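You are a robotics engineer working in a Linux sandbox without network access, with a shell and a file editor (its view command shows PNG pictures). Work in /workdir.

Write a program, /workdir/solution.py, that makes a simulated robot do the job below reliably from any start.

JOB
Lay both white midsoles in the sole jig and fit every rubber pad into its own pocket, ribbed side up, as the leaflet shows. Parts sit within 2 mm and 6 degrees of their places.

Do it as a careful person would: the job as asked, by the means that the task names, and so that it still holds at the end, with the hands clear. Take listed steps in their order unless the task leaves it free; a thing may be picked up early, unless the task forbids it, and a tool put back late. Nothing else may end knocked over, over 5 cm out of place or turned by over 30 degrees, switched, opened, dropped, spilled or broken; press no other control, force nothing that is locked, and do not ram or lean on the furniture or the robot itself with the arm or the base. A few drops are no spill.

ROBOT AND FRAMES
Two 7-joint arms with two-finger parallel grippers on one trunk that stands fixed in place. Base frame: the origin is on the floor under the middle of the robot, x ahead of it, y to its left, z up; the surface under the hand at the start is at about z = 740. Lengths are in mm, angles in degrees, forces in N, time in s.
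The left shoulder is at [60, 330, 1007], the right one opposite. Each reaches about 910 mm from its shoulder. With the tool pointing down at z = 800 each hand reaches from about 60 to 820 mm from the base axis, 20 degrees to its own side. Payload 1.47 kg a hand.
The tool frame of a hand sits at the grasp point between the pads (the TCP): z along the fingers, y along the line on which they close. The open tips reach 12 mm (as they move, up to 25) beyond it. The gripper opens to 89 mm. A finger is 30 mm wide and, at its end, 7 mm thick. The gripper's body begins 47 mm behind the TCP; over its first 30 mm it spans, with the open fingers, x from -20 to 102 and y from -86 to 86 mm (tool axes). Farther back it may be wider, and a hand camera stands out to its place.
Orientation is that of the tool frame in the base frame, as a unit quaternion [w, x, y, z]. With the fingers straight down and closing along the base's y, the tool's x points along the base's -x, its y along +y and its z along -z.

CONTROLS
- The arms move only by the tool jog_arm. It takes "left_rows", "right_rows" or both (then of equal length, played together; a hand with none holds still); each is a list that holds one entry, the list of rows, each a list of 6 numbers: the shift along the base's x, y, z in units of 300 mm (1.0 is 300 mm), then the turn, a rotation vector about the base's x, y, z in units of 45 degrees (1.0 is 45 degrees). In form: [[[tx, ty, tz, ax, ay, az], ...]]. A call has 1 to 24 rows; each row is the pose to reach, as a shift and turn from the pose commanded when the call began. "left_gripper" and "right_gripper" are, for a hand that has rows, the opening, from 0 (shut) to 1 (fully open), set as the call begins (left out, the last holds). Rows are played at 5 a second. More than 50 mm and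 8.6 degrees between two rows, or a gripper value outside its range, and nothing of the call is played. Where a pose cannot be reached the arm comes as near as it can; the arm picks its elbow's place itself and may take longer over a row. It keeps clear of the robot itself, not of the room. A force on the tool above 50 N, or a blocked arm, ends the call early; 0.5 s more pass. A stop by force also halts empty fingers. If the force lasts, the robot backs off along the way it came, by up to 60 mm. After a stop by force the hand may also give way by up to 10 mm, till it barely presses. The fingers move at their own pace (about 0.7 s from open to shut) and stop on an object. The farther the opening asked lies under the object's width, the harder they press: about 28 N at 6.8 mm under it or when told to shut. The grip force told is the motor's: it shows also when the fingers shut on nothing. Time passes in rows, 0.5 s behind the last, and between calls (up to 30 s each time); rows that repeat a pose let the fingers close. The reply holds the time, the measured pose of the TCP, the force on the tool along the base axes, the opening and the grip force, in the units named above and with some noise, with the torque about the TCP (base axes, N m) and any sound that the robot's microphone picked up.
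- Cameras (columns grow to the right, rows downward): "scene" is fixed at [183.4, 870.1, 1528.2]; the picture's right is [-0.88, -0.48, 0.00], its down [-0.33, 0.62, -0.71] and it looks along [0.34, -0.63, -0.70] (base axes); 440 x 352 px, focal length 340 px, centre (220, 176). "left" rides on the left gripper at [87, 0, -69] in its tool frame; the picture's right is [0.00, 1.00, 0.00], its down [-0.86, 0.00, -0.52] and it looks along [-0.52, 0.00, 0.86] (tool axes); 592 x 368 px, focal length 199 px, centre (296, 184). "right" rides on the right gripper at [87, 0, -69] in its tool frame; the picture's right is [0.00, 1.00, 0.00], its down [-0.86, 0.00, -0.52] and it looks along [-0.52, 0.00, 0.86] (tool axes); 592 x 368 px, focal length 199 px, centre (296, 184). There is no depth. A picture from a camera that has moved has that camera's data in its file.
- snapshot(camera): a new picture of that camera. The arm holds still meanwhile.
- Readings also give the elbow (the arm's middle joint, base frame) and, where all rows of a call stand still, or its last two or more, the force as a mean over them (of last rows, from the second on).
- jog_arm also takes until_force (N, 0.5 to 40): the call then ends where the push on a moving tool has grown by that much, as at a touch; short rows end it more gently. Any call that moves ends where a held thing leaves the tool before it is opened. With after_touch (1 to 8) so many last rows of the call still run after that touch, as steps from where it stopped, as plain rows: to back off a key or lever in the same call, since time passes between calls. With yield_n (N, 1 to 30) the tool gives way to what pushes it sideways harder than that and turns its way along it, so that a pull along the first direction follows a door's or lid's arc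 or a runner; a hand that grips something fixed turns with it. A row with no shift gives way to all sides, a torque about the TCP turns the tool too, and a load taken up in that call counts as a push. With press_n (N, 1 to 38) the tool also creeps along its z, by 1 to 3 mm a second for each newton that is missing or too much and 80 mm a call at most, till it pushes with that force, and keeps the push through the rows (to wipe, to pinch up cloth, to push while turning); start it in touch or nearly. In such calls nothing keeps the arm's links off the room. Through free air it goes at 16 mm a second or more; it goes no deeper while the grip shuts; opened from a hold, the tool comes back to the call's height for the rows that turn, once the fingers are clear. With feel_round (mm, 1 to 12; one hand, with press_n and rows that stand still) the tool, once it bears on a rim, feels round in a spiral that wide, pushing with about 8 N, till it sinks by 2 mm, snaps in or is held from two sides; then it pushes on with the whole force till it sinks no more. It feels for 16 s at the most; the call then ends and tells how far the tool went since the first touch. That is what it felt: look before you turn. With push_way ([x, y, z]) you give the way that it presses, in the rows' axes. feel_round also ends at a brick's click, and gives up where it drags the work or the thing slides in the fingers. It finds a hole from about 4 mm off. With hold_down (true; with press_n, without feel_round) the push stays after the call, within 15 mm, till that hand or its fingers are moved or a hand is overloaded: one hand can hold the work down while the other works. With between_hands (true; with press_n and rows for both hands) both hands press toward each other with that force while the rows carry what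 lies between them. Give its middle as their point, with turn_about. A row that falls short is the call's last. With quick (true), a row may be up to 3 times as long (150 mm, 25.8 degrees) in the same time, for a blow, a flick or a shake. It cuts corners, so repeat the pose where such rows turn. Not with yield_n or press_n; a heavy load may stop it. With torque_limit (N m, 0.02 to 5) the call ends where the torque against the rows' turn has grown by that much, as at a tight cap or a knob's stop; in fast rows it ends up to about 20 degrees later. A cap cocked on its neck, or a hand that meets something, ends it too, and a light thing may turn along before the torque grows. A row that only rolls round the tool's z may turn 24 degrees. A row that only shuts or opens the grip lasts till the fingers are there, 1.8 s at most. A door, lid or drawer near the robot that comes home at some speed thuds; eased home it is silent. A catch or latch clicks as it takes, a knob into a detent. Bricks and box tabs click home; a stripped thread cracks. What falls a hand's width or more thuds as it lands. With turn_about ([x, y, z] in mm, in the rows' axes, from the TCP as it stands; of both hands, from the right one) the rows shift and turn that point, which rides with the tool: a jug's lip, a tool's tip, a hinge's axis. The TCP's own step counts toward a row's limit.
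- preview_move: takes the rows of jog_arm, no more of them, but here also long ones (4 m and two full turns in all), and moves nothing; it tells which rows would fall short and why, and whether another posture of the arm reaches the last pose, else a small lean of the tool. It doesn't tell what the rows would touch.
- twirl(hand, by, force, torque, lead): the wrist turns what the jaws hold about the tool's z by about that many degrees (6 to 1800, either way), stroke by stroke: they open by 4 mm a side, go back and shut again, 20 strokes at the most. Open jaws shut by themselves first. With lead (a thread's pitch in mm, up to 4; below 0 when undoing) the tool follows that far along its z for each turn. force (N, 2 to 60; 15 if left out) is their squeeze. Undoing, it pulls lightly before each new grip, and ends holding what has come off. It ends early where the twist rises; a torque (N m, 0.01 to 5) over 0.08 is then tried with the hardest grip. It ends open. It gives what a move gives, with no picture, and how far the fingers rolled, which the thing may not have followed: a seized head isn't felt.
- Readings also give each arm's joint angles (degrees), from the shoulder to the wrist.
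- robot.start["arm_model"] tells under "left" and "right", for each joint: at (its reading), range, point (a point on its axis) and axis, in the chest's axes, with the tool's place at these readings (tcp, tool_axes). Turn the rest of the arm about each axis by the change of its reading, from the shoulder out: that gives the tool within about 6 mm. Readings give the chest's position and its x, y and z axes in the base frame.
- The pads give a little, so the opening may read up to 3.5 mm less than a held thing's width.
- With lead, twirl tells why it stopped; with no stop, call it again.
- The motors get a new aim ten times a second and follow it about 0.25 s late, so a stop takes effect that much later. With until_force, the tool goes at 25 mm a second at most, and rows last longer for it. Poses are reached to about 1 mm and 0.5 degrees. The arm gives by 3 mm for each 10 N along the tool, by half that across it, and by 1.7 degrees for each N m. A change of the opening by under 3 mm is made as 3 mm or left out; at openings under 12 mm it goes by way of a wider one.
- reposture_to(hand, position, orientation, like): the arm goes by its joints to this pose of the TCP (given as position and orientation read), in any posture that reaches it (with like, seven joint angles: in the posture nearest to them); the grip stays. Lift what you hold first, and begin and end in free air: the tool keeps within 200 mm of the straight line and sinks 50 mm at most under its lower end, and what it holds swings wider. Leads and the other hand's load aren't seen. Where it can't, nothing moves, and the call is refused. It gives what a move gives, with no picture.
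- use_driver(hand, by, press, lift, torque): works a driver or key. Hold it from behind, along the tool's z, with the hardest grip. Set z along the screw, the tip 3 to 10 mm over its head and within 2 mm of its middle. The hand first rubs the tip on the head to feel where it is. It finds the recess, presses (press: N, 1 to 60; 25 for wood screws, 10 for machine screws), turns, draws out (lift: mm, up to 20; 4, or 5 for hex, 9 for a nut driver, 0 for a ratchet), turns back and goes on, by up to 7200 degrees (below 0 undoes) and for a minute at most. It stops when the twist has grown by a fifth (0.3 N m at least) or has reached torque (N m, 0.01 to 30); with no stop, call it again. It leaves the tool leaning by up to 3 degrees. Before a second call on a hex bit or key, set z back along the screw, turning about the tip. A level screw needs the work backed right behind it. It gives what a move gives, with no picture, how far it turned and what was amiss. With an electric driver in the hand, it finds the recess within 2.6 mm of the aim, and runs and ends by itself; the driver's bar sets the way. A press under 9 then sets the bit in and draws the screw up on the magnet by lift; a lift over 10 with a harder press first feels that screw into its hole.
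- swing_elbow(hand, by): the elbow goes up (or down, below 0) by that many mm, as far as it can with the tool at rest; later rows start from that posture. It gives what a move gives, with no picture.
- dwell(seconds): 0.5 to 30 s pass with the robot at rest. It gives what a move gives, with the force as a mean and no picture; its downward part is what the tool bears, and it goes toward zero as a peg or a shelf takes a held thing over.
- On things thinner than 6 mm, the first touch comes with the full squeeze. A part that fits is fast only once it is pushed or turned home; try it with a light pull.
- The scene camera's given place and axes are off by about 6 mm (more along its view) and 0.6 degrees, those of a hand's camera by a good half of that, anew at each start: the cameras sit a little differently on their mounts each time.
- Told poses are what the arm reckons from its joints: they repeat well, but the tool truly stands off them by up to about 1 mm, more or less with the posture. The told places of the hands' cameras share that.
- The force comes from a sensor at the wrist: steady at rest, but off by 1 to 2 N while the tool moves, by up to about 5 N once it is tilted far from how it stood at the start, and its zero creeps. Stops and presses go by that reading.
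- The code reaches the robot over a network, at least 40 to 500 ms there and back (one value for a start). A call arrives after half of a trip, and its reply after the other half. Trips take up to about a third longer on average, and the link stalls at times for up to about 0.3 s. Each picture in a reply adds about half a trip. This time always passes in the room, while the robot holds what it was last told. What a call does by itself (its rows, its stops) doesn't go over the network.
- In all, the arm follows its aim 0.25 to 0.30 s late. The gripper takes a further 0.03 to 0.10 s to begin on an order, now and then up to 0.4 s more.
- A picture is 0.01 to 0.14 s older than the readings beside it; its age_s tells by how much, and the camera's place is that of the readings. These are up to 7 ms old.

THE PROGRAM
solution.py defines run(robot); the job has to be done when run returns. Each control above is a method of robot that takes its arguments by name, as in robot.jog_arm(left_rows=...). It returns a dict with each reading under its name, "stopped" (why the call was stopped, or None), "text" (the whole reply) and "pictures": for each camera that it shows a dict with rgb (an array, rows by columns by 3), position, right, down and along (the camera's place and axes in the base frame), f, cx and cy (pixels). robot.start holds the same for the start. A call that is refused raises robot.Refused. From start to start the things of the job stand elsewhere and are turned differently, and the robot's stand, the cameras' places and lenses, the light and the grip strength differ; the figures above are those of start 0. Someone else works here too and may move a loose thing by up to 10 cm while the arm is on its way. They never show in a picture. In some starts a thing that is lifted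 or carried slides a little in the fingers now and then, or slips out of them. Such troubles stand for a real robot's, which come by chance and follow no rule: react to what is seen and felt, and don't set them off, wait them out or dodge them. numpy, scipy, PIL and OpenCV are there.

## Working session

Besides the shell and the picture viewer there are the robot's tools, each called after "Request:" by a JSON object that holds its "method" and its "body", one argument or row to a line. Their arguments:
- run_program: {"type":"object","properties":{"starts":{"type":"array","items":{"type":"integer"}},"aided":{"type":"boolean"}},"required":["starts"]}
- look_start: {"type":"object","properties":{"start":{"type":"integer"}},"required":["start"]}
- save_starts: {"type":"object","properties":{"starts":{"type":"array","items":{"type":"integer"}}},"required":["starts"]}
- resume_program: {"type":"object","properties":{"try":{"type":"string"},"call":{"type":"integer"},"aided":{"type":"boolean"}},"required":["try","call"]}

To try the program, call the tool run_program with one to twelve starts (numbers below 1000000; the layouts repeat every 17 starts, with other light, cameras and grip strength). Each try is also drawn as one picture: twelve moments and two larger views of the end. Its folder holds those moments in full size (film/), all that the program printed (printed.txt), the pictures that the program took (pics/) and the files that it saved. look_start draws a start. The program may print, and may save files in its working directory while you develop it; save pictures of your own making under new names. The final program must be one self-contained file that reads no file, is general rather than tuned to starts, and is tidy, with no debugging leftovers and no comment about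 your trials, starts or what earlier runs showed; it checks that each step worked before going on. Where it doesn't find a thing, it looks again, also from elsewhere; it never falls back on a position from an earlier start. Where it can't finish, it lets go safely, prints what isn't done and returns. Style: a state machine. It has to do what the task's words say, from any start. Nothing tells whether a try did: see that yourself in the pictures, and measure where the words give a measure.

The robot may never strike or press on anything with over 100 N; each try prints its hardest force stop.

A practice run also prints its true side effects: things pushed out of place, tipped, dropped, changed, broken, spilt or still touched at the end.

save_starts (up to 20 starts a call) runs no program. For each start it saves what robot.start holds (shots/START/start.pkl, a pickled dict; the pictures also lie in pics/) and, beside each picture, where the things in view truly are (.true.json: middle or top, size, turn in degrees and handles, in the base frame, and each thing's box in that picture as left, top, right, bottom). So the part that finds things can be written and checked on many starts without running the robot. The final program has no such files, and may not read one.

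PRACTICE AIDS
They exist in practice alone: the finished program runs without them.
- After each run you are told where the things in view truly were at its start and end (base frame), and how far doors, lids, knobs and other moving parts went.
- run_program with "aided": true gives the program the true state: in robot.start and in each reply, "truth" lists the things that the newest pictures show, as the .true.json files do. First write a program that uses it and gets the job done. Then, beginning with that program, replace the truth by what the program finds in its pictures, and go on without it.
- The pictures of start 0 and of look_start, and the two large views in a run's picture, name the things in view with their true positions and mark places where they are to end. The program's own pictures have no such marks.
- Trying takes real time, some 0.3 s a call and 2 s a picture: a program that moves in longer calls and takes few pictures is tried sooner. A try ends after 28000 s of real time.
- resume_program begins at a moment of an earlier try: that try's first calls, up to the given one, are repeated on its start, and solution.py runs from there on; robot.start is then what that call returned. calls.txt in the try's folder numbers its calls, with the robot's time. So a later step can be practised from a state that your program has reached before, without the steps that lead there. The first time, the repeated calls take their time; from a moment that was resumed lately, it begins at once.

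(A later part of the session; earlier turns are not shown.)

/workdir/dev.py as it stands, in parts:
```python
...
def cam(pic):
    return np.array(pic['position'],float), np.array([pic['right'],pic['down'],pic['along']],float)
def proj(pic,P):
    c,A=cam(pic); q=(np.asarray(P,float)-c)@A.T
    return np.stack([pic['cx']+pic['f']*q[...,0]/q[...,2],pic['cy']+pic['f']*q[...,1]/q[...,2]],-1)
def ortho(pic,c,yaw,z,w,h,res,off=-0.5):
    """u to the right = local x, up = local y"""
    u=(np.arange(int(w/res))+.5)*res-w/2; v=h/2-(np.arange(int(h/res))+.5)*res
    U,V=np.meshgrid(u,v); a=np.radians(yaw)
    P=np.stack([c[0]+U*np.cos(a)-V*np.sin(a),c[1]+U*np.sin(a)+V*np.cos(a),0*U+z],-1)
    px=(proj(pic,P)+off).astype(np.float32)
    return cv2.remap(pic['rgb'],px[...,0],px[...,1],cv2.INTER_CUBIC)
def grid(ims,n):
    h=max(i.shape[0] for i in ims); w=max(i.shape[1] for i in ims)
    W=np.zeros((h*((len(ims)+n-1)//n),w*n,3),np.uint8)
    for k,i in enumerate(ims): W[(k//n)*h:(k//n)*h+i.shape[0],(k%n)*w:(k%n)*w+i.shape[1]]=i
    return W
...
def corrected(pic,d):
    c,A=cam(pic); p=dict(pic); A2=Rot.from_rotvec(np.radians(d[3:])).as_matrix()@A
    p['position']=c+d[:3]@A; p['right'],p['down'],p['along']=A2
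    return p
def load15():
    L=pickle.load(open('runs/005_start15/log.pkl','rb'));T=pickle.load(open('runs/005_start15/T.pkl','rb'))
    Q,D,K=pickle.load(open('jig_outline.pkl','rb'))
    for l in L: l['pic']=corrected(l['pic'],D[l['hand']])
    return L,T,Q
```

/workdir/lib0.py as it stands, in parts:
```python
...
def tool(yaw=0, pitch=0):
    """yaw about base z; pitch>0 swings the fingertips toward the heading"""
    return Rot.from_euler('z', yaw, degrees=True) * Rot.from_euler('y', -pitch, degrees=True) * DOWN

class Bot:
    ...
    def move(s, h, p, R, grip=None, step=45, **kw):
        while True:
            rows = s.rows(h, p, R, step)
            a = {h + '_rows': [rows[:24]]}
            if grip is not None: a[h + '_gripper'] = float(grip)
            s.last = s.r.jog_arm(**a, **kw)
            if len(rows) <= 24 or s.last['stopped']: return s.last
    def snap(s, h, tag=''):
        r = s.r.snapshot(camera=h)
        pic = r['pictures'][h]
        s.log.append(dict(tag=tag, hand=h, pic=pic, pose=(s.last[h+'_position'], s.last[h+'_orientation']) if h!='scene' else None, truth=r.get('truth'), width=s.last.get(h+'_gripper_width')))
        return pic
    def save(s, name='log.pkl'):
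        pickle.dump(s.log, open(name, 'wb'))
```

View /workdir/m1.png

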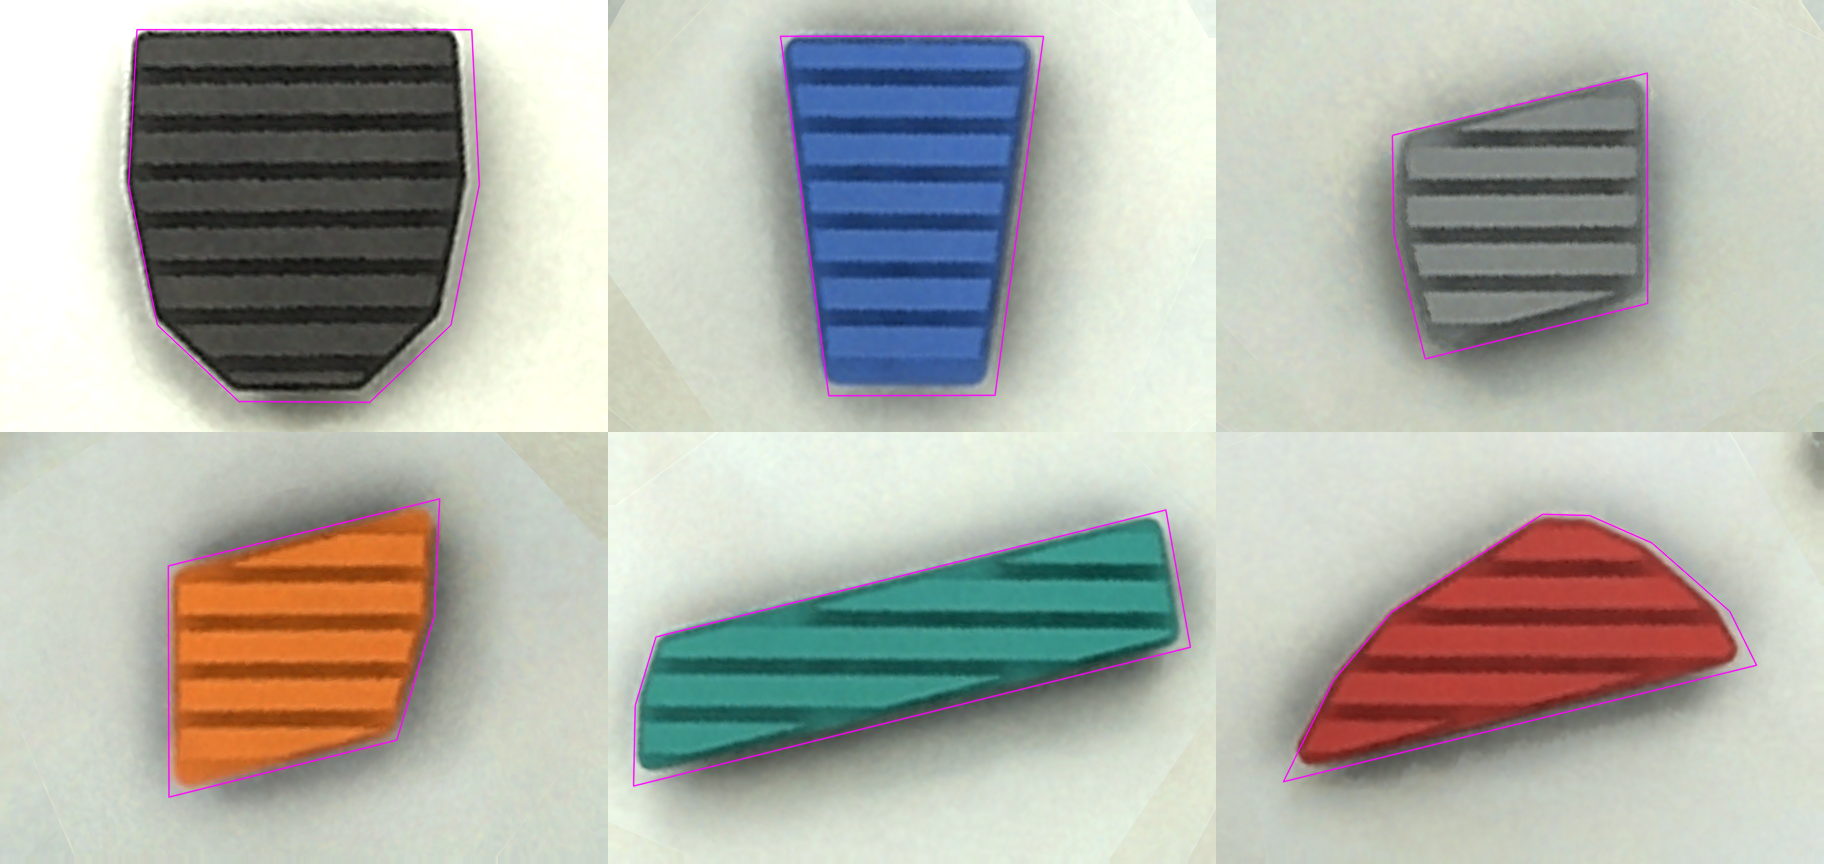

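```bash
cd /workdir; cat lib0.py > solution.py; cat >> solution.py <<'E'

def run(robot):
    b = Bot(robot)
    h='left'
    b.move('right', [400, -450, 1000], tool(-30))
    b.move(h, [600, 100, 850], tool(90)); 
    def step(d,n=1,pre=[]):
        b.last = robot.jog_arm(left_rows=[[[q[0]/300,q[1]/300,q[2]/300,0,0,0] for q in pre+[d]*n]])
        return np.array(b.last['left_position'])
    c=np.zeros(3); p0=step([0,0,0])
    for d,n in (([.2,0,0],10),([-.2,0,0],10),([0,.2,0],10),([0,-.2,0],10),([0,0,-.5],16)):
        print('--',d)
        for i in range(n):
            p=step(d); c+=d; print(np.round(c,1),np.round(p-p0-c,1),b.last['left_joint angles'])
    print('-- out and back')
    for i in range(6):
        p=step([0,0,0],2,[[0,0,10]]); print(np.round(p-p0-c,1))
    for i in range(6):
        p=step([0,0,0],2,[[10*np.cos(i),10*np.sin(i),0]]); print(np.round(p-p0-c,1))
    for yaw,p in ((25,[620,60,950]),(25,[740,300,930]),(25,[700,560,930])):
        b.move(h,p,tool(yaw),grip=0); b.last=robot.dwell(seconds=1); b.snap(h,'leaf')
    b.move(h,[450,200,900],tool(90)); 
    for g in (0,.2,.35,.5,.75,1):
        b.move(h,[400,300,900],tool(180),grip=g); b.last=robot.dwell(seconds=1); b.snap(h,'grip')
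    # the left camera looks at the right hand
    b.move(h,[450,130,930],tool(270,35),grip=1)
    for yaw,g in ((-90,.4),(-180,.4),(-180,0),(-180,1)):
        b.move('right',[450,-100,810],tool(yaw),grip=g); b.last=robot.dwell(seconds=1); b.snap(h,'other'); b.log[-1]['other']=(b.last['right_position'],b.last['right_orientation'],b.last['right_gripper_width']); print(b.log[-1]['other'],b.log[-1]['pose'])
    b.save()
E
```

```text
(no output)
```

Request:
{"method": "run_program", "body": {
  "starts": [15]
}}

```text
start 15: the program ran to its end; ended at 131 s after 112 calls; force stops 0; side effects: none; picture: runs/006_start15/film.png
truly, at the start (base frame, mm): sole jig middle [590.0, 60.0, 753.0], turned -90.0 degrees; midsole middle [557.0, 248.0, 749.0], turned -95.0 degrees; heel pad middle [648.0, 354.0, 745.0], turned 38.0 degrees; arch plate middle [342.0, 341.0, 745.0], turned 69.0 degrees; inner ball pad middle [599.0, -240.0, 745.0], turned -62.0 degrees; outer ball pad middle [665.0, 456.0, 745.0], turned 64.0 degrees; flex pad middle [649.0, -315.0, 745.0], turned 14.0 degrees; toe pad middle [514.0, 357.0, 745.0], turned 40.0 degrees; midsole middle [598.0, -136.0, 749.0], turned -82.0 degrees; heel pad middle [805.0, -278.0, 745.0], turned -45.0 degrees; arch plate middle [503.0, -228.0, 745.0], turned -75.0 degrees; inner ball pad middle [720.0, 392.0, 745.0], turned -152.0 degrees; outer ball pad middle [459.0, -326.0, 745.0], turned 24.0 degrees; flex pad middle [540.0, 438.0, 745.0], turned 91.0 degrees; toe pad middle [358.0, -15.0, 745.0], turned -8.0 degrees; leaflet middle [840.0, 104.0, 873.0], turned -94.0 degrees
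truly, at the end (base frame, mm): sole jig middle [590.0, 60.0, 753.0], turned -90.0 degrees; midsole middle [557.0, 248.0, 749.0], turned -95.0 degrees; heel pad middle [648.0, 354.0, 745.0], turned 38.0 degrees; arch plate middle [342.0, 341.0, 745.0], turned 69.0 degrees; inner ball pad middle [599.0, -240.0, 745.0], turned -62.0 degrees; outer ball pad middle [665.0, 456.0, 745.0], turned 64.0 degrees; flex pad middle [649.0, -315.0, 745.0], turned 14.0 degrees; toe pad middle [514.0, 357.0, 745.0], turned 40.0 degrees; midsole middle [598.0, -136.0, 749.0], turned -82.0 degrees; heel pad middle [805.0, -278.0, 745.0], turned -45.0 degrees; arch plate middle [503.0, -228.0, 745.0], turned -75.0 degrees; inner ball pad middle [720.0, 392.0, 745.0], turned -152.0 degrees; outer ball pad middle [459.0, -326.0, 745.0], turned 24.0 degrees; flex pad middle [540.0, 438.0, 745.0], turned 91.0 degrees; toe pad middle [358.0, -15.0, 745.0], turned -8.0 degrees; leaflet middle [840.0, 104.0, 873.0], turned -94.0 degrees
.1, 29.4, -5.1, 97.0, 3.3, 54.1, -69.4]
[0.  1.4 0. ] [ 0.7 -0.2 -0.1] [27.2, 29.5, -5.1, 96.8, 3.3, 54.1, -69.4]
[0.  1.2 0. ] [ 0.7  0.2 -0.1] [27.2, 29.5, -5.1, 96.8, 3.3, 54.1, -69.4]
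[0. 1. 0.] [ 0.7  0.4 -0.1] [27.2, 29.5, -5.1, 96.8, 3.3, 54.1, -69.4]
[0.  0.8 0. ] [ 0.7  0.6 -0.1] [27.2, 29.5, -5.1, 96.8, 3.3, 54.1, -69.4]
[0.  0.6 0. ] [ 0.7  0.8 -0.1] [27.2, 29.5, -5.1, 96.8, 3.3, 54.1, -69.4]
[0.  0.4 0. ] [-0.1 -0.5 -0.2] [27.3, 29.5, -5.1, 96.8, 3.3, 54.1, -69.2]
[0.  0.2 0. ] [ 0.1  0.  -0.2] [27.3, 29.5, -5.1, 96.8, 3.3, 54.1, -69.2]
[0. 0. 0.] [ 0.1  0.2 -0.2] [27.3, 29.5, -5.1, 96.8, 3.3, 54.1, -69.2]
-- [0, 0, -0.5]
[ 0.   0.  -0.5] [0.1 0.2 0.3] [27.3, 29.5, -5.1, 96.8, 3.3, 54.1, -69.2]
[ 0.  0. -1.] [ 0.1  0.2 -0.3] [27.2, 29.6, -5.0, 96.8, 3.3, 54.0, -69.2]
[ 0.   0.  -1.5] [-0.   0.2  0.2] [27.2, 29.6, -5.0, 96.8, 3.3, 54.0, -69.2]
[ 0.  0. -2.] [-0.   0.3 -0.4] [27.2, 29.6, -5.0, 96.9, 3.3, 53.9, -69.2]
[ 0.   0.  -2.5] [-0.   0.3  0.2] [27.2, 29.6, -5.0, 96.9, 3.3, 53.9, -69.2]
[ 0.  0. -3.] [-0.   0.4 -0.2] [27.2, 29.7, -5.0, 96.9, 3.3, 53.7, -69.2]
[ 0.   0.  -3.5] [0.1 0.4 0.4] [27.2, 29.7, -5.0, 96.9, 3.3, 53.7, -69.3]
[ 0.  0. -4.] [-0.   0.5 -0.3] [27.2, 29.8, -5.0, 97.0, 3.3, 53.6, -69.3]
[ 0.   0.  -4.5] [0.1 0.5 0.3] [27.2, 29.8, -5.0, 97.0, 3.3, 53.6, -69.3]
[ 0.  0. -5.] [ 0.2  0.4 -0.5] [27.2, 29.9, -5.0, 97.0, 3.3, 53.5, -69.3]
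[ 0.   0.  -5.5] [0.3 0.4 0.1] [27.2, 29.9, -5.0, 97.0, 3.3, 53.5, -69.3]
[ 0.  0. -6.] [-0.2  0.4 -0.4] [27.2, 30.0, -5.0, 97.1, 3.3, 53.4, -69.3]
[ 0.   0.  -6.5] [-0.1  0.4  0.3] [27.2, 30.0, -5.0, 97.1, 3.3, 53.4, -69.3]
[ 0.  0. -7.] [ 0.1  0.3 -0.3] [27.2, 30.0, -5.0, 97.1, 3.3, 53.2, -69.3]
[ 0.   0.  -7.5] [0.1 0.3 0.3] [27.2, 30.0, -5.0, 97.1, 3.3, 53.2, -69.3]
[ 0.  0. -8.] [-0.1  0.3 -0.2] [27.2, 30.1, -5.0, 97.2, 3.3, 53.1, -69.3]
-- out and back
[0.3 0.2 0. ]
[0.2 0.3 0. ]
[-0.4  0.4 -0.2]
[ 0.4 -0.1 -0.1]
[-0.1  0.2  0.1]
[ 0.1  0.6 -0.2]
[-0.  -0.2 -0.1]
[-0.1  0.2 -0.3]
[-0.   0.7 -0.3]
[-0.3 -0.  -0.5]
[-0.3  0.4 -0.3]
[ 0.1  0.4 -0.3]
([450.2, -100.5, 810.3], [0.0, 0.706, 0.708, -0.001], 35.6) ([450.0, 129.5, 930.1], [0.213, 0.676, 0.673, -0.213])
([450.0, -99.5, 809.7], [-0.002, 1.0, 0.0, 0.001], 35.6) ([450.0, 129.6, 930.1], [0.213, 0.675, 0.673, -0.212])
([450.2, -100.4, 810.5], [0.003, 1.0, 0.0, 0.003], 0.0) ([450.0, 129.6, 930.1], [0.213, 0.675, 0.673, -0.212])
([449.5, -99.6, 809.8], [-0.002, 1.0, 0.0, -0.002], 88.7) ([450.0, 129.6, 930.1], [0.213, 0.675, 0.673, -0.212])
```

```bash
cd /workdir; R=$(ls -d runs/* | tail -1); head -60 $R/printed.txt | cut -c1-100;  python3 -c "
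from dev import *
L=pickle.load(open('$R/log.pkl','rb'))
save(grid([l['pic']['rgb'][::-1,::-1] for i,l in enumerate(L) if i!=11],3))
"
```

```text
-- [0.2, 0, 0]
[0.2 0.  0. ] [-0.2  0.   0. ] [27.3, 29.5, -5.1, 96.8, 3.3, 54.1, -69.2]
[0.4 0.  0. ] [-0.4  0.   0. ] [27.3, 29.5, -5.1, 96.8, 3.3, 54.1, -69.2]
[0.6 0.  0. ] [ 0.4  0.5 -0.1] [27.3, 29.6, -5.1, 96.5, 3.3, 54.2, -69.3]
[0.8 0.  0. ] [ 0.1  0.5 -0.1] [27.3, 29.6, -5.1, 96.6, 3.3, 54.2, -69.3]
[1. 0. 0.] [-0.1  0.4 -0.1] [27.3, 29.6, -5.1, 96.6, 3.3, 54.2, -69.3]
[1.2 0.  0. ] [-0.3  0.4 -0.1] [27.3, 29.6, -5.1, 96.6, 3.3, 54.2, -69.3]
[1.4 0.  0. ] [-0.5  0.4 -0.1] [27.3, 29.6, -5.1, 96.6, 3.3, 54.2, -69.3]
[1.6 0.  0. ] [ 0.7 -0.4 -0.1] [27.2, 29.9, -5.1, 96.1, 3.3, 54.4, -69.3]
[1.8 0.  0. ] [ 0.4 -0.3 -0.2] [27.2, 29.9, -5.1, 96.2, 3.3, 54.4, -69.3]
[2. 0. 0.] [ 0.2 -0.4 -0.2] [27.2, 29.9, -5.1, 96.1, 3.3, 54.4, -69.3]
-- [-0.2, 0, 0]
[1.8 0.  0. ] [ 0.4 -0.4 -0.2] [27.2, 29.9, -5.1, 96.1, 3.3, 54.4, -69.3]
[1.6 0.  0. ] [ 0.6 -0.4 -0.2] [27.2, 29.9, -5.1, 96.1, 3.3, 54.4, -69.3]
[1.4 0.  0. ] [ 0.8 -0.4 -0.2] [27.2, 29.9, -5.1, 96.1, 3.3, 54.4, -69.3]
[1.2 0.  0. ] [-0.3  0.6 -0.4] [27.2, 29.6, -5.1, 96.6, 3.3, 54.2, -69.3]
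[1. 0. 0.] [ 0.   0.5 -0.1] [27.2, 29.6, -5.1, 96.6, 3.3, 54.2, -69.3]
[0.8 0.  0. ] [ 0.2  0.5 -0.2] [27.2, 29.6, -5.1, 96.6, 3.3, 54.2, -69.3]
[0.6 0.  0. ] [ 0.4  0.5 -0.2] [27.2, 29.6, -5.1, 96.6, 3.3, 54.2, -69.3]
[0.4 0.  0. ] [ 0.6  0.5 -0.2] [27.2, 29.6, -5.1, 96.6, 3.3, 54.2, -69.3]
[0.2 0.  0. ] [ 0.8  0.5 -0.2] [27.2, 29.6, -5.1, 96.6, 3.3, 54.2, -69.3]
[0. 0. 0.] [-0.3 -0.1 -0.3] [27.3, 29.5, -5.1, 96.8, 3.3, 54.1, -69.2]
-- [0, 0.2, 0]
[0.  0.2 0. ] [-0.1 -0.2 -0.2] [27.3, 29.5, -5.1, 96.8, 3.3, 54.1, -69.2]
[0.  0.4 0. ] [-0.2 -0.4 -0.2] [27.3, 29.5, -5.1, 96.8, 3.3, 54.1, -69.2]
[0.  0.6 0. ] [-0.1 -0.6 -0.2] [27.3, 29.5, -5.1, 96.8, 3.3, 54.1, -69.2]
[0.  0.8 0. ] [ 0.7  0.6 -0.2] [27.2, 29.5, -5.1, 96.8, 3.3, 54.1, -69.4]
[0. 1. 0.] [ 0.6  0.3 -0.2] [27.2, 29.5, -5.1, 96.8, 3.3, 54.1, -69.4]
[0.  1.2 0. ] [ 0.6  0.1 -0.2] [27.2, 29.5, -5.1, 96.8, 3.3, 54.1, -69.4]
[0.  1.4 0. ] [ 0.6 -0.1 -0.2] [27.2, 29.5, -5.1, 96.8, 3.3, 54.1, -69.4]
[0.  1.6 0. ] [ 0.6 -0.3 -0.2] [27.2, 29.5, -5.1, 96.8, 3.3, 54.1, -69.4]
[0.  1.8 0. ] [ 0.2  0.7 -0.3] [27.1, 29.4, -5.1, 97.0, 3.3, 54.1, -69.4]
[0. 2. 0.] [ 0.2  0.4 -0.2] [27.1, 29.4, -5.1, 97.0, 3.3, 54.1, -69.4]
-- [0, -0.2, 0]
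[0.  1.8 0. ] [ 0.2  0.6 -0.2] [27.1, 29.4, -5.1, 97.0, 3.3, 54.1, -69.4]
[0.  1.6 0. ] [ 0.2  0.8 -0.2] [27.1, 29.4, -5.1, 97.0, 3.3, 54.1, -69.4]
[0.  1.4 0. ] [ 0.7 -0.2 -0.1] [27.2, 29.5, -5.1, 96.8, 3.3, 54.1, -69.4]
[0.  1.2 0. ] [ 0.7  0.2 -0.1] [27.2, 29.5, -5.1, 96.8, 3.3, 54.1, -69.4]
[0. 1. 0.] [ 0.7  0.4 -0.1] [27.2, 29.5, -5.1, 96.8, 3.3, 54.1, -69.4]
[0.  0.8 0. ] [ 0.7  0.6 -0.1] [27.2, 29.5, -5.1, 96.8, 3.3, 54.1, -69.4]
[0.  0.6 0. ] [ 0.7  0.8 -0.1] [27.2, 29.5, -5.1, 96.8, 3.3, 54.1, -69.4]
[0.  0.4 0. ] [-0.1 -0.5 -0.2] [27.3, 29.5, -5.1, 96.8, 3.3, 54.1, -69.2]
[0.  0.2 0. ] [ 0.1  0.  -0.2] [27.3, 29.5, -5.1, 96.8, 3.3, 54.1, -69.2]
[0. 0. 0.] [ 0.1  0.2 -0.2] [27.3, 29.5, -5.1, 96.8, 3.3, 54.1, -69.2]
-- [0, 0, -0.5]
[ 0.   0.  -0.5] [0.1 0.2 0.3] [27.3, 29.5, -5.1, 96.8, 3.3, 54.1, -69.2]
[ 0.  0. -1.] [ 0.1  0.2 -0.3] [27.2, 29.6, -5.0, 96.8, 3.3, 54.0, -69.2]
[ 0.   0.  -1.5] [-0.   0.2  0.2] [27.2, 29.6, -5.0, 96.8, 3.3, 54.0, -69.2]
[ 0.  0. -2.] [-0.   0.3 -0.4] [27.2, 29.6, -5.0, 96.9, 3.3, 53.9, -69.2]
[ 0.   0.  -2.5] [-0.   0.3  0.2] [27.2, 29.6, -5.0, 96.9, 3.3, 53.9, -69.2]
[ 0.  0. -3.] [-0.   0.4 -0.2] [27.2, 29.7, -5.0, 96.9, 3.3, 53.7, -69.2]
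[ 0.   0.  -3.5] [0.1 0.4 0.4] [27.2, 29.7, -5.0, 96.9, 3.3, 53.7, -69.3]
[ 0.  0. -4.] [-0.   0.5 -0.3] [27.2, 29.8, -5.0, 97.0, 3.3, 53.6, -69.3]
[ 0.   0.  -4.5] [0.1 0.5 0.3] [27.2, 29.8, -5.0, 97.0, 3.3, 53.6, -69.3]
[ 0.  0. -5.] [ 0.2  0.4 -0.5] [27.2, 29.9, -5.0, 97.0, 3.3, 53.5, -69.3]
[ 0.   0.  -5.5] [0.3 0.4 0.1] [27.2, 29.9, -5.0, 97.0, 3.3, 53.5, -69.3]
[ 0.  0. -6.] [-0.2  0.4 -0.4] [27.2, 30.0, -5.0, 97.1, 3.3, 53.4, -69.3]
[ 0.   0.  -6.5] [-0.1  0.4  0.3] [27.2, 30.0, -5.0, 97.1, 3.3, 53.4, -69.3]
[ 0.  0. -7.] [ 0.1  0.3 -0.3] [27.2, 30.0, -5.0, 97.1, 3.3, 53.2, -69.3]
[ 0.   0.  -7.5] [0.1 0.3 0.3] [27.2, 30.0, -5.0, 97.1, 3.3, 53.2, -69.3]
```

View /workdir/m1.png

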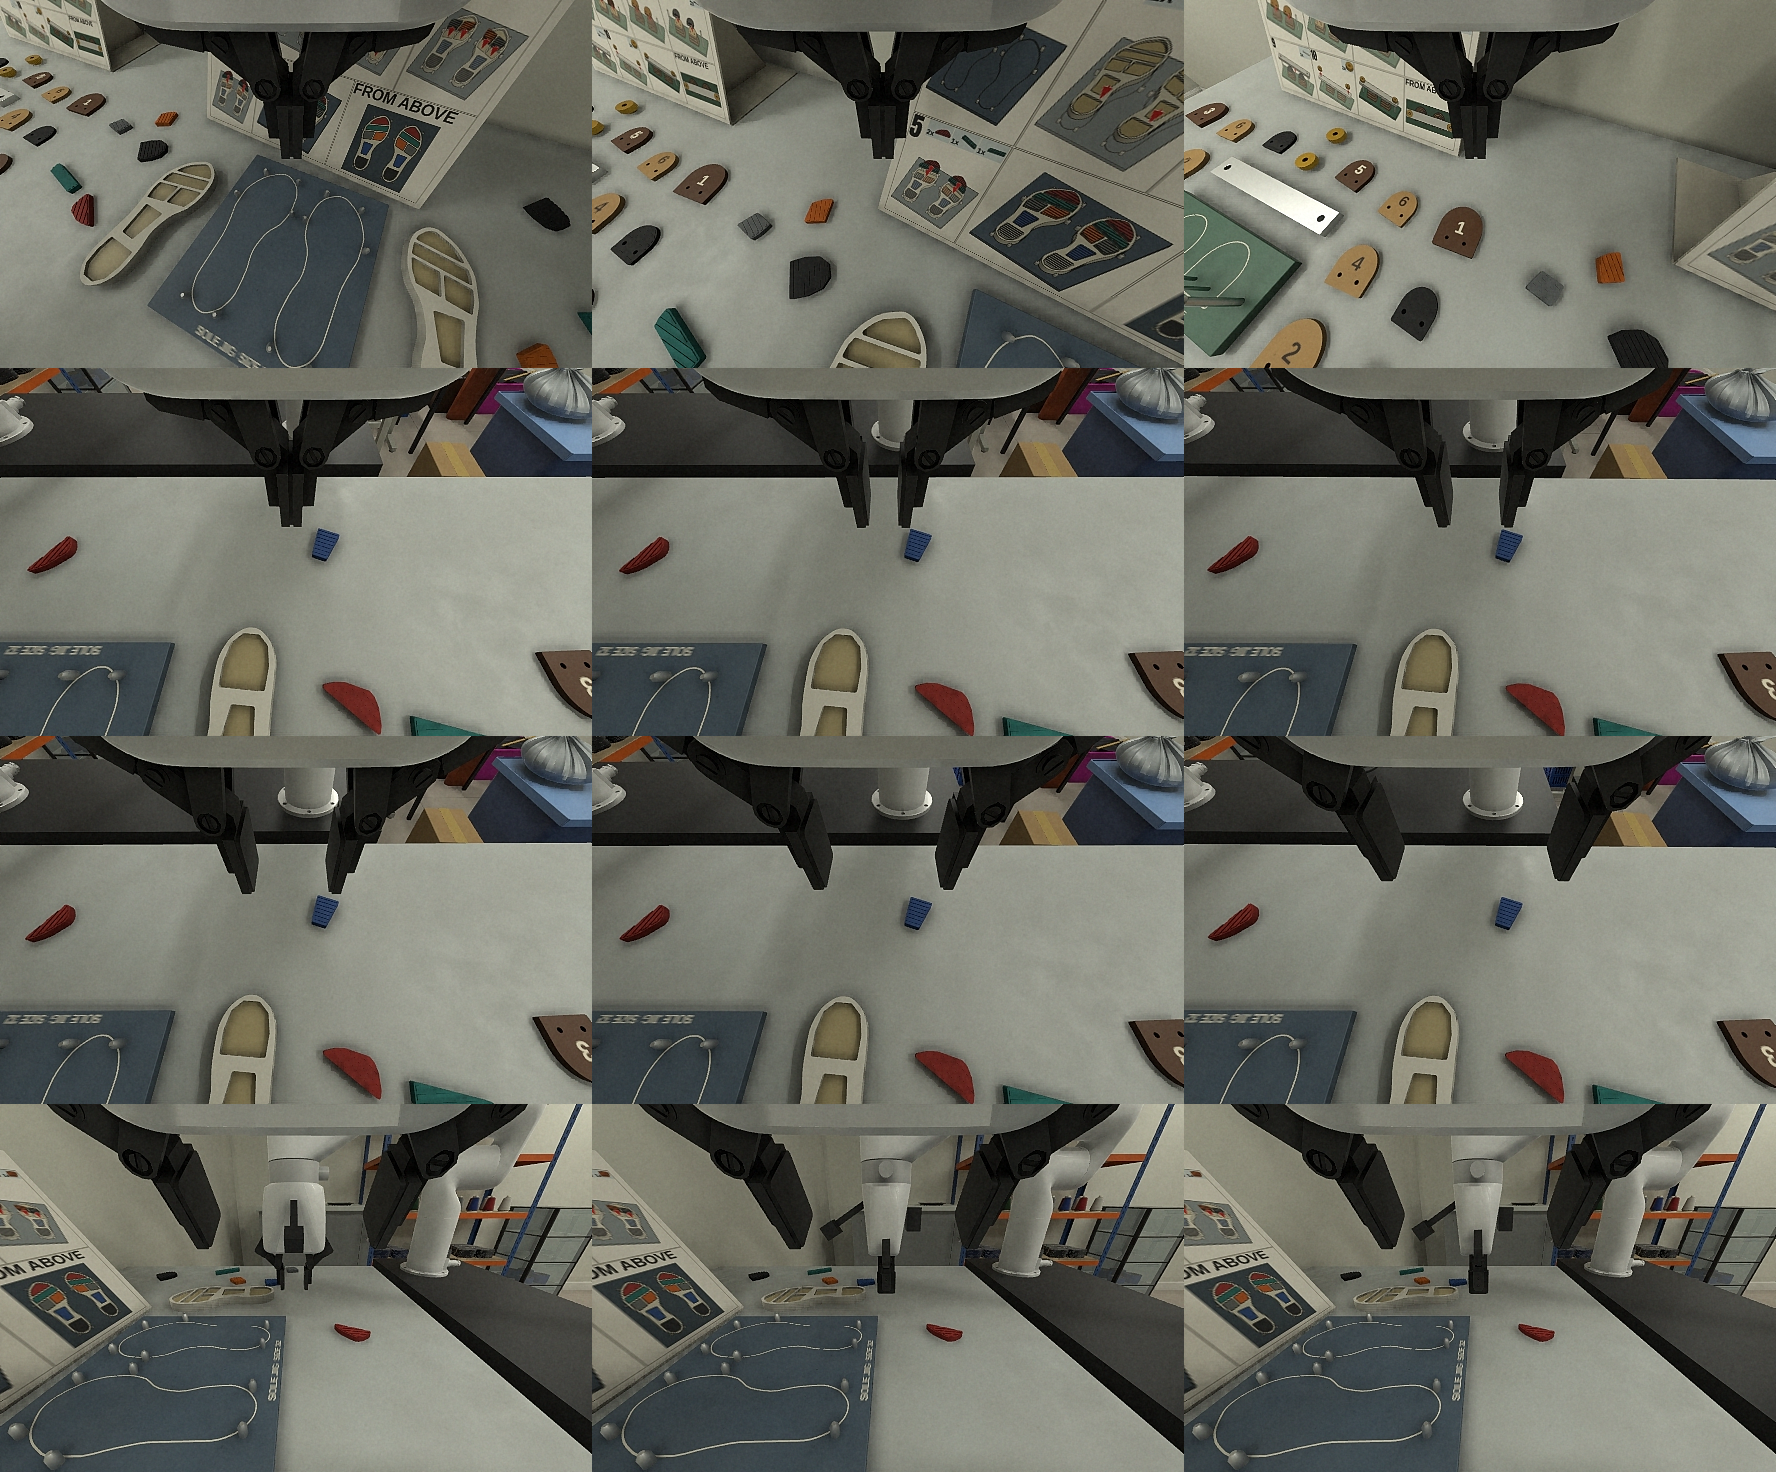

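```bash
cd /workdir; cat > geo.py <<'E'
from dev import *
Q,D,K=pickle.load(open('jig_outline.pkl','rb'))
L=pickle.load(open('runs/006_start15/log.pkl','rb'))
for l in L: l['pic']=corrected(l['pic'],D['left'])
def plane(pic,o,ex,ey,us,vs,res):
    u=np.arange(us[0],us[1],res); v=np.arange(vs[1],vs[0],-res); U,V=np.meshgrid(u,v)
    px=(proj(pic,np.array(o)+U[...,None]*ex+V[...,None]*ey)-.5).astype(np.float32)
    im=cv2.remap(pic['rgb'],px[...,0],px[...,1],cv2.INTER_CUBIC); return np.clip(255*(im/255)**.6,0,255).astype(np.uint8)
def gridlines(im,us,vs,res,st):
    for u in np.arange(np.ceil(us[0]/st)*st,us[1],st):
        x=int((u-us[0])/res); im[::4,x]=(255,0,0); cv2.putText(im,'%d'%u,(x,12),0,.35,(255,255,0))
    for v in np.arange(np.ceil(vs[0]/st)*st+st,vs[1],st):
        y=int((vs[1]-v)/res); im[y,::4]=(255,0,0); cv2.putText(im,'%d'%v,(0,y),0,.35,(255,255,0))
    return im
ims=[]
for i in (9,10):
    ims.append(gridlines(plane(L[i]['pic'],L[i]['other'][0],np.array([1,0,0]),np.array([0,0,1]),(-120,120),(-40,240),.5),(-120,120),(-40,240),.5,20))
def ground(pic,u,v,z=740):
    c,A=cam(pic); d=np.array([(591-u+.5-296)/199,(367-v+.5-184)/199,1])@A; return c+d*(z-c[2])/d[2]
print('leaflet bottom', ground(L[0]['pic'],207,113),ground(L[0]['pic'],418,208),ground(L[1]['pic'],880-592,209))
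print('other leaflet', ground(L[1]['pic'],735-592,124),ground(L[1]['pic'],812-592,75),ground(L[2]['pic'],1290-1184,106),ground(L[2]['pic'],1450-1184,155))
print('leaflet side',ground(L[2]['pic'],1676-1184,157),ground(L[2]['pic'],1675-1184,264))
print('wall',ground(L[2]['pic'],1600-1184,135),'front edge',ground(L[3]['pic'],100,477-368))
# tilt of the leaflet: consistency of two views
a=np.radians(-4); n=np.array([np.cos(a),np.sin(a),0]); ex=np.array([np.sin(a),-np.cos(a),0]); o=np.array([840,104,740])-96.5*n
for tilt in (55,58,60,62,63,64,65,68,70):
    ey=n*np.cos(np.radians(tilt))+np.array([0,0,1])*np.sin(np.radians(tilt))
    A,B=[plane(L[i]['pic'],o,ex,ey,(-30,60),(10,200),1).mean(2) for i in (0,1)]
    print(tilt,np.corrcoef(A[100:].ravel(),B[100:].ravel())[0,1])
import pickle
L0=pickle.load(open('runs/003_start0/log.pkl','rb'))
a=np.radians(1); n=np.array([np.cos(a),np.sin(a),0]); ex=np.array([np.sin(a),-np.cos(a),0]); o=np.array([888,164,740])-96.5*n
ey=n*np.cos(np.radians(62))+np.array([0,0,1])*np.sin(np.radians(62))
ims.append(gridlines(plane(L0[0]['pic'],o,ex,ey,(-240,240),(-20,330),.625),(-240,240),(-20,330),.625,30))
save(np.hstack([i[:560] for i in ims]))
E
python3 geo.py
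```

```text
leaflet bottom [771.86877199 333.60197964 740.        ] [734.44649479 -99.15897197 740.        ] [759.45262382 317.17284609 740.        ]
other leaflet [799.08259791 639.3086304  740.        ] [991.90501442 604.80888553 740.        ] [ 765.37935763 1007.59311553  740.        ] [792.2709358  654.90599699 740.        ]
leaflet side [950.54231029 308.13899764 740.        ] [759.98873322 315.86219918 740.        ]
wall [948.53856847 431.46565366 740.        ] front edge [195.83100097 -43.11557755 740.        ]
55 0.4724566987747176
58 0.5337914761826352
60 0.576745352089745
62 0.6627020048662022
63 0.6398012026833502
64 0.641116480714268
65 0.6306612422359623
68 0.5971196133223772
70 0.5797865393471151
```

View /workdir/m1.png

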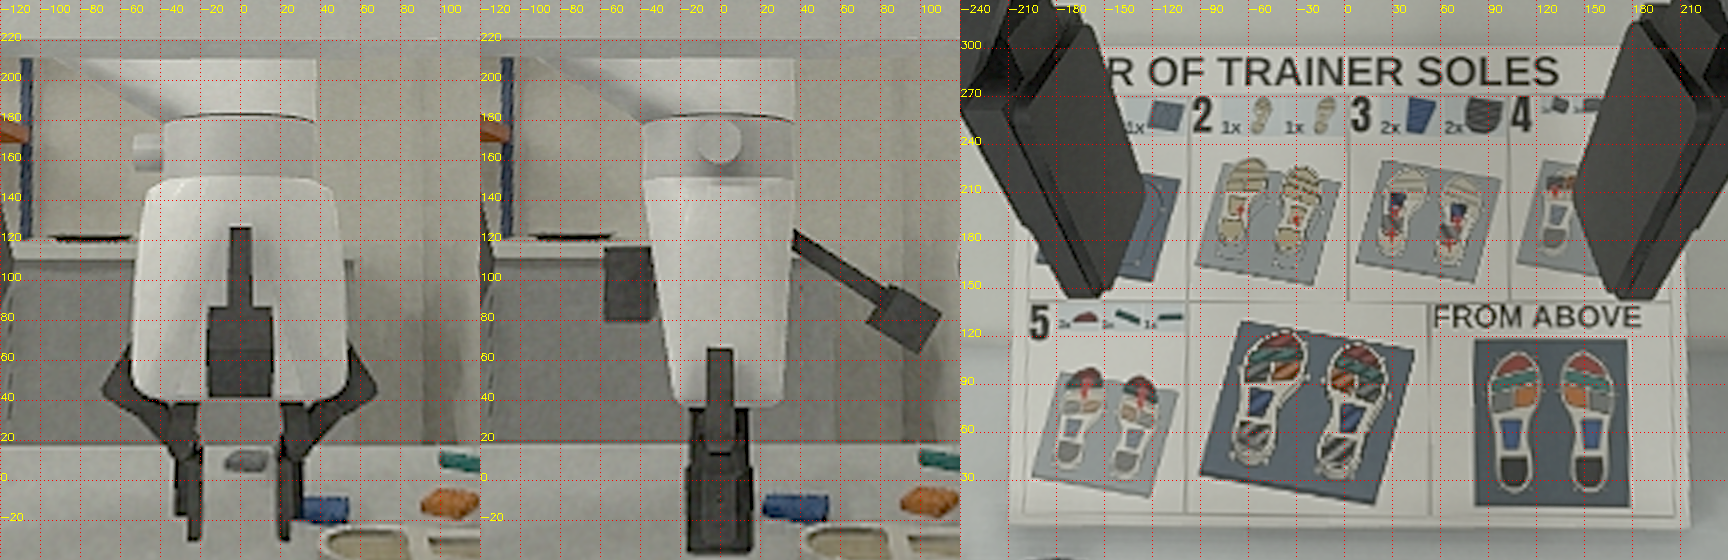

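```bash
cd /workdir; cat > colstat.py <<'E'
from dev import *
import json, collections
S=collections.defaultdict(list)
for s in range(17):
    st=pickle.load(open(f'shots/{s}/start.pkl','rb'))
    for c in ('left','right'):
        pic=st['pictures'][c]; rgb=pic['rgb'].astype(np.float32)
        tab=np.median(ortho(pic,[450,100 if c=='left' else -50],0,740,300,500,4).reshape(-1,3),0)
        S['table'].append(np.r_[tab/tab.mean(),tab.mean()])
        for t in json.load(open(f'shots/{s}/pics/000_{c}.true.json'))['things']:
            if 'box' not in t or t['centre'][0]>640: continue
            p=proj(pic,t['centre'])
            if not(10<p[0]<580 and 10<p[1]<205): continue
            o=ortho(pic,t['centre'],t['yaw'],750,100,100,1).astype(float)
            bg=np.median(np.r_[o[0],o[-1],o[:,0],o[:,-1]],0).mean()*tab/tab.mean()
            if t['name']=='midsole':
                o=ortho(pic,t['centre'],t['yaw'],758,100,230,1).astype(float); S['tan'].append(np.r_[np.median(o[182:198,44:56].reshape(-1,3),0)/tab,0]); S['white'].append(np.r_[np.median(o[160:164,44:56].reshape(-1,3),0)/tab,0]); continue
            if t['name']=='sole jig': bg=tab
            S[t['name']].append(np.r_[np.median(o[46:54,46:54].reshape(-1,3),0)/bg,0])
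for k,v in S.items():
    v=np.array(v); l=v[:,:3].mean(1); ch=v[:,:3]/l[:,None]
    print('%-16s'%k,len(v),'lum',np.round(np.percentile(l,[0,10,50,90,100]),2),'chroma',np.round(np.median(ch,0),2),'lo',np.round(np.percentile(ch,3,0),2),'hi',np.round(np.percentile(ch,97,0),2), np.round([v[:,3].min(),v[:,3].max()]))
for s in range(17):
    st=pickle.load(open(f'shots/{s}/start.pkl','rb'))
    o=[]
    for c in ('left','right'):
        pic=st['pictures'][c]; q=st[c+'_orientation']; R=Rot.from_quat(q[1:]+q[:1]).as_matrix()
        o+=[np.round((pic['position']-st[c+'_position'])@R,1),np.round(pic['along']@R,3),pic['f']]
    print(s,*o,st['left_position'],st['right_position'])
q,P=pickle.load(open('pockets.pkl','rb'))
print(np.round(q[::5],1).tolist())
E
python3 colstat.py
```

```text
table            34 lum [1. 1. 1. 1. 1.] chroma [1.   1.02 0.98] lo [0.9  1.   0.95] hi [1.03 1.04 1.08] [ 54. 162.]
sole jig         28 lum [0.49 0.53 0.63 0.84 1.55] chroma [0.85 0.99 1.16] lo [0.83 0.98 1.04] hi [0.96 1.01 1.18] [0. 0.]
tan              53 lum [0.   0.76 0.9  1.1  2.08] chroma [nan nan nan] lo [nan nan nan] hi [nan nan nan] [0. 0.]
white            53 lum [0.   0.86 1.22 1.44 2.89] chroma [nan nan nan] lo [nan nan nan] hi [nan nan nan] [0. 0.]
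arch plate       42 lum [0.39 0.42 0.45 0.48 0.68] chroma [0.56 0.87 1.57] lo [0.5  0.86 1.39] hi [0.71 0.93 1.63] [0. 0.]
outer ball pad   26 lum [0.44 0.5  0.53 0.58 0.91] chroma [0.98 0.99 1.03] lo [0.96 0.98 0.92] hi [1.06 1.02 1.05] [0. 0.]
toe pad          37 lum [0.26 0.37 0.4  0.44 0.49] chroma [1.81 0.63 0.57] lo [1.63 0.57 0.49] hi [1.96 0.69 0.68] [0. 0.]
flex pad         28 lum [0.34 0.38 0.42 0.55 1.13] chroma [0.54 1.24 1.22] lo [0.45 1.02 1.02] hi [0.96 1.29 1.27] [0. 0.]
inner ball pad   19 lum [0.49 0.51 0.56 0.6  0.67] chroma [1.74 0.87 0.38] lo [1.5  0.85 0.28] hi [1.85 0.9  0.62] [0. 0.]
heel pad         26 lum [0.15 0.18 0.21 0.25 0.27] chroma [0.98 0.99 1.03] lo [0.96 0.97 0.99] hi [1.02 1.01 1.05] [0. 0.]
heel lift        1 lum [0.59 0.59 0.59 0.59 0.59] chroma [1.16 0.99 0.85] lo [1.16 0.99 0.85] hi [1.16 0.99 0.85] [0. 0.]
0 [ 86.8  -0.9 -68.9] [-0.518  0.001  0.855] 199.0 [ 86.4   0.6 -70.3] [-0.518 -0.     0.856] 199.0 [420.4, 193.6, 1087.4] [431.4, -168.1, 1028.8]
1 [ 86.7  -0.8 -68.7] [-0.516  0.     0.856] 199.0 [ 86.6   0.2 -69.9] [-0.515  0.001  0.857] 199.0 [437.4, 152.0, 1053.5] [409.6, -215.7, 1084.0]
2 [ 86.6  -0.7 -69.1] [-0.516  0.     0.856] 199.0 [ 86.6   0.4 -70.1] [-0.517  0.     0.856] 199.0 [485.1, 224.0, 1007.0] [412.7, -209.2, 1082.3]
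3 [ 85.9   0.  -69.4] [-0.516  0.001  0.856] 199.0 [ 86.7   0.1 -69.9] [-0.516  0.002  0.857] 199.0 [426.7, 246.6, 1016.2] [445.8, -124.9, 1040.6]
4 [ 87.4   0.5 -69. ] [-0.517 -0.001  0.856] 199.0 [ 86.5  -0.4 -70.1] [-0.518  0.     0.856] 199.0 [443.3, 133.9, 1015.8] [474.7, -355.5, 1007.5]
5 [ 86.1  -0.2 -69.1] [-0.518  0.     0.856] 199.0 [ 86.8   0.4 -70.1] [-0.517 -0.001  0.856] 199.0 [387.1, 58.3, 1072.9] [450.4, -368.1, 1017.4]
6 [ 86.5  -0.3 -69.1] [-0.516  0.     0.857] 199.0 [ 86.5   0.6 -70.3] [-0.515 -0.     0.857] 199.0 [422.3, 189.4, 1062.6] [376.0, -109.1, 1077.3]
7 [ 87.2  -0.7 -68.9] [-0.518 -0.     0.856] 199.0 [ 86.3   0.  -70. ] [-0.518 -0.     0.855] 199.0 [447.9, 117.9, 1037.6] [411.4, -211.7, 1083.4]
8 [ 87.    0.8 -69.2] [-0.519 -0.001  0.855] 199.0 [ 86.7   0.  -70.4] [-0.519 -0.001  0.855] 199.0 [439.9, 143.1, 993.0] [437.4, -151.3, 1014.1]
9 [ 87.4  -0.2 -69.3] [-0.517 -0.     0.856] 199.0 [ 86.3  -0.1 -69.9] [-0.517  0.     0.856] 199.0 [450.0, 107.4, 1003.1] [400.5, -232.0, 1084.2]
10 [ 87.   -0.6 -69.2] [-0.518  0.001  0.855] 199.0 [ 86.5   0.3 -70.1] [-0.517  0.001  0.856] 199.0 [436.3, 155.1, 1000.6] [404.4, -225.4, 1086.9]
11 [ 86.3  -0.6 -68.9] [-0.517 -0.002  0.856] 199.0 [ 86.7   0.4 -70.1] [-0.517 -0.001  0.856] 199.0 [458.4, 64.7, 998.3] [392.8, -297.0, 1087.3]
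12 [ 86.7  -0.4 -69. ] [-0.516 -0.001  0.856] 199.0 [ 86.6   0.1 -69.8] [-0.516 -0.001  0.856] 199.0 [514.5, 83.9, 1030.4] [473.1, -372.7, 1071.8]
13 [ 87.4  -0.4 -69. ] [-0.517 -0.     0.856] 199.0 [ 86.4   0.1 -70. ] [-0.515 -0.     0.857] 199.0 [438.2, 148.3, 1016.2] [569.3, -291.0, 983.3]
14 [ 86.9   0.7 -69. ] [-0.518 -0.     0.855] 199.0 [ 86.6  -0.1 -69.6] [-0.517 -0.001  0.856] 199.0 [445.0, 126.6, 1024.3] [548.7, -345.7, 1017.7]
15 [ 87.    0.7 -68.9] [-0.516  0.001  0.857] 199.0 [ 87.   -0.1 -70. ] [-0.516  0.001  0.856] 199.0 [450.6, 105.1, 984.3] [533.2, -271.7, 978.0]
16 [ 86.9   0.4 -69.2] [-0.516 -0.     0.856] 199.0 [ 86.4  -0.1 -69.9] [-0.517  0.     0.856] 199.0 [441.7, 137.5, 1048.3] [487.1, -251.5, 994.4]
[[4.7, 104.8], [14.7, 102.9], [23.3, 97.4], [30.4, 90.1], [35.3, 81.2], [38.1, 71.4], [39.3, 61.2], [39.8, 51.0], [38.8, 40.9], [36.4, 31.0], [32.3, 21.7], [26.7, 13.1], [22.5, 3.8], [20.3, -6.2], [18.9, -16.3], [19.3, -26.5], [21.7, -36.4], [23.9, -46.3], [24.9, -56.5], [25.7, -66.7], [25.2, -76.9], [22.0, -86.6], [16.6, -95.2], [8.8, -101.8], [-0.9, -104.9], [-10.8, -102.6], [-18.9, -96.4], [-24.7, -88.0], [-28.1, -78.4], [-29.3, -68.3], [-29.4, -58.1], [-29.6, -47.9], [-29.7, -37.6], [-29.9, -27.4], [-30.3, -17.2], [-31.9, -7.2], [-33.9, 2.8], [-36.4, 12.7], [-38.9, 22.6], [-39.8, 32.8], [-39.8, 43.0], [-39.4, 53.2], [-36.8, 63.0], [-32.6, 72.4], [-27.5, 81.2], [-21.1, 89.2], [-13.3, 95.7], [-4.9, 101.6]]/workdir/colstat.py:21: RuntimeWarning: invalid value encountered in divide
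  v=np.array(v); l=v[:,:3].mean(1); ch=v[:,:3]/l[:,None]
```

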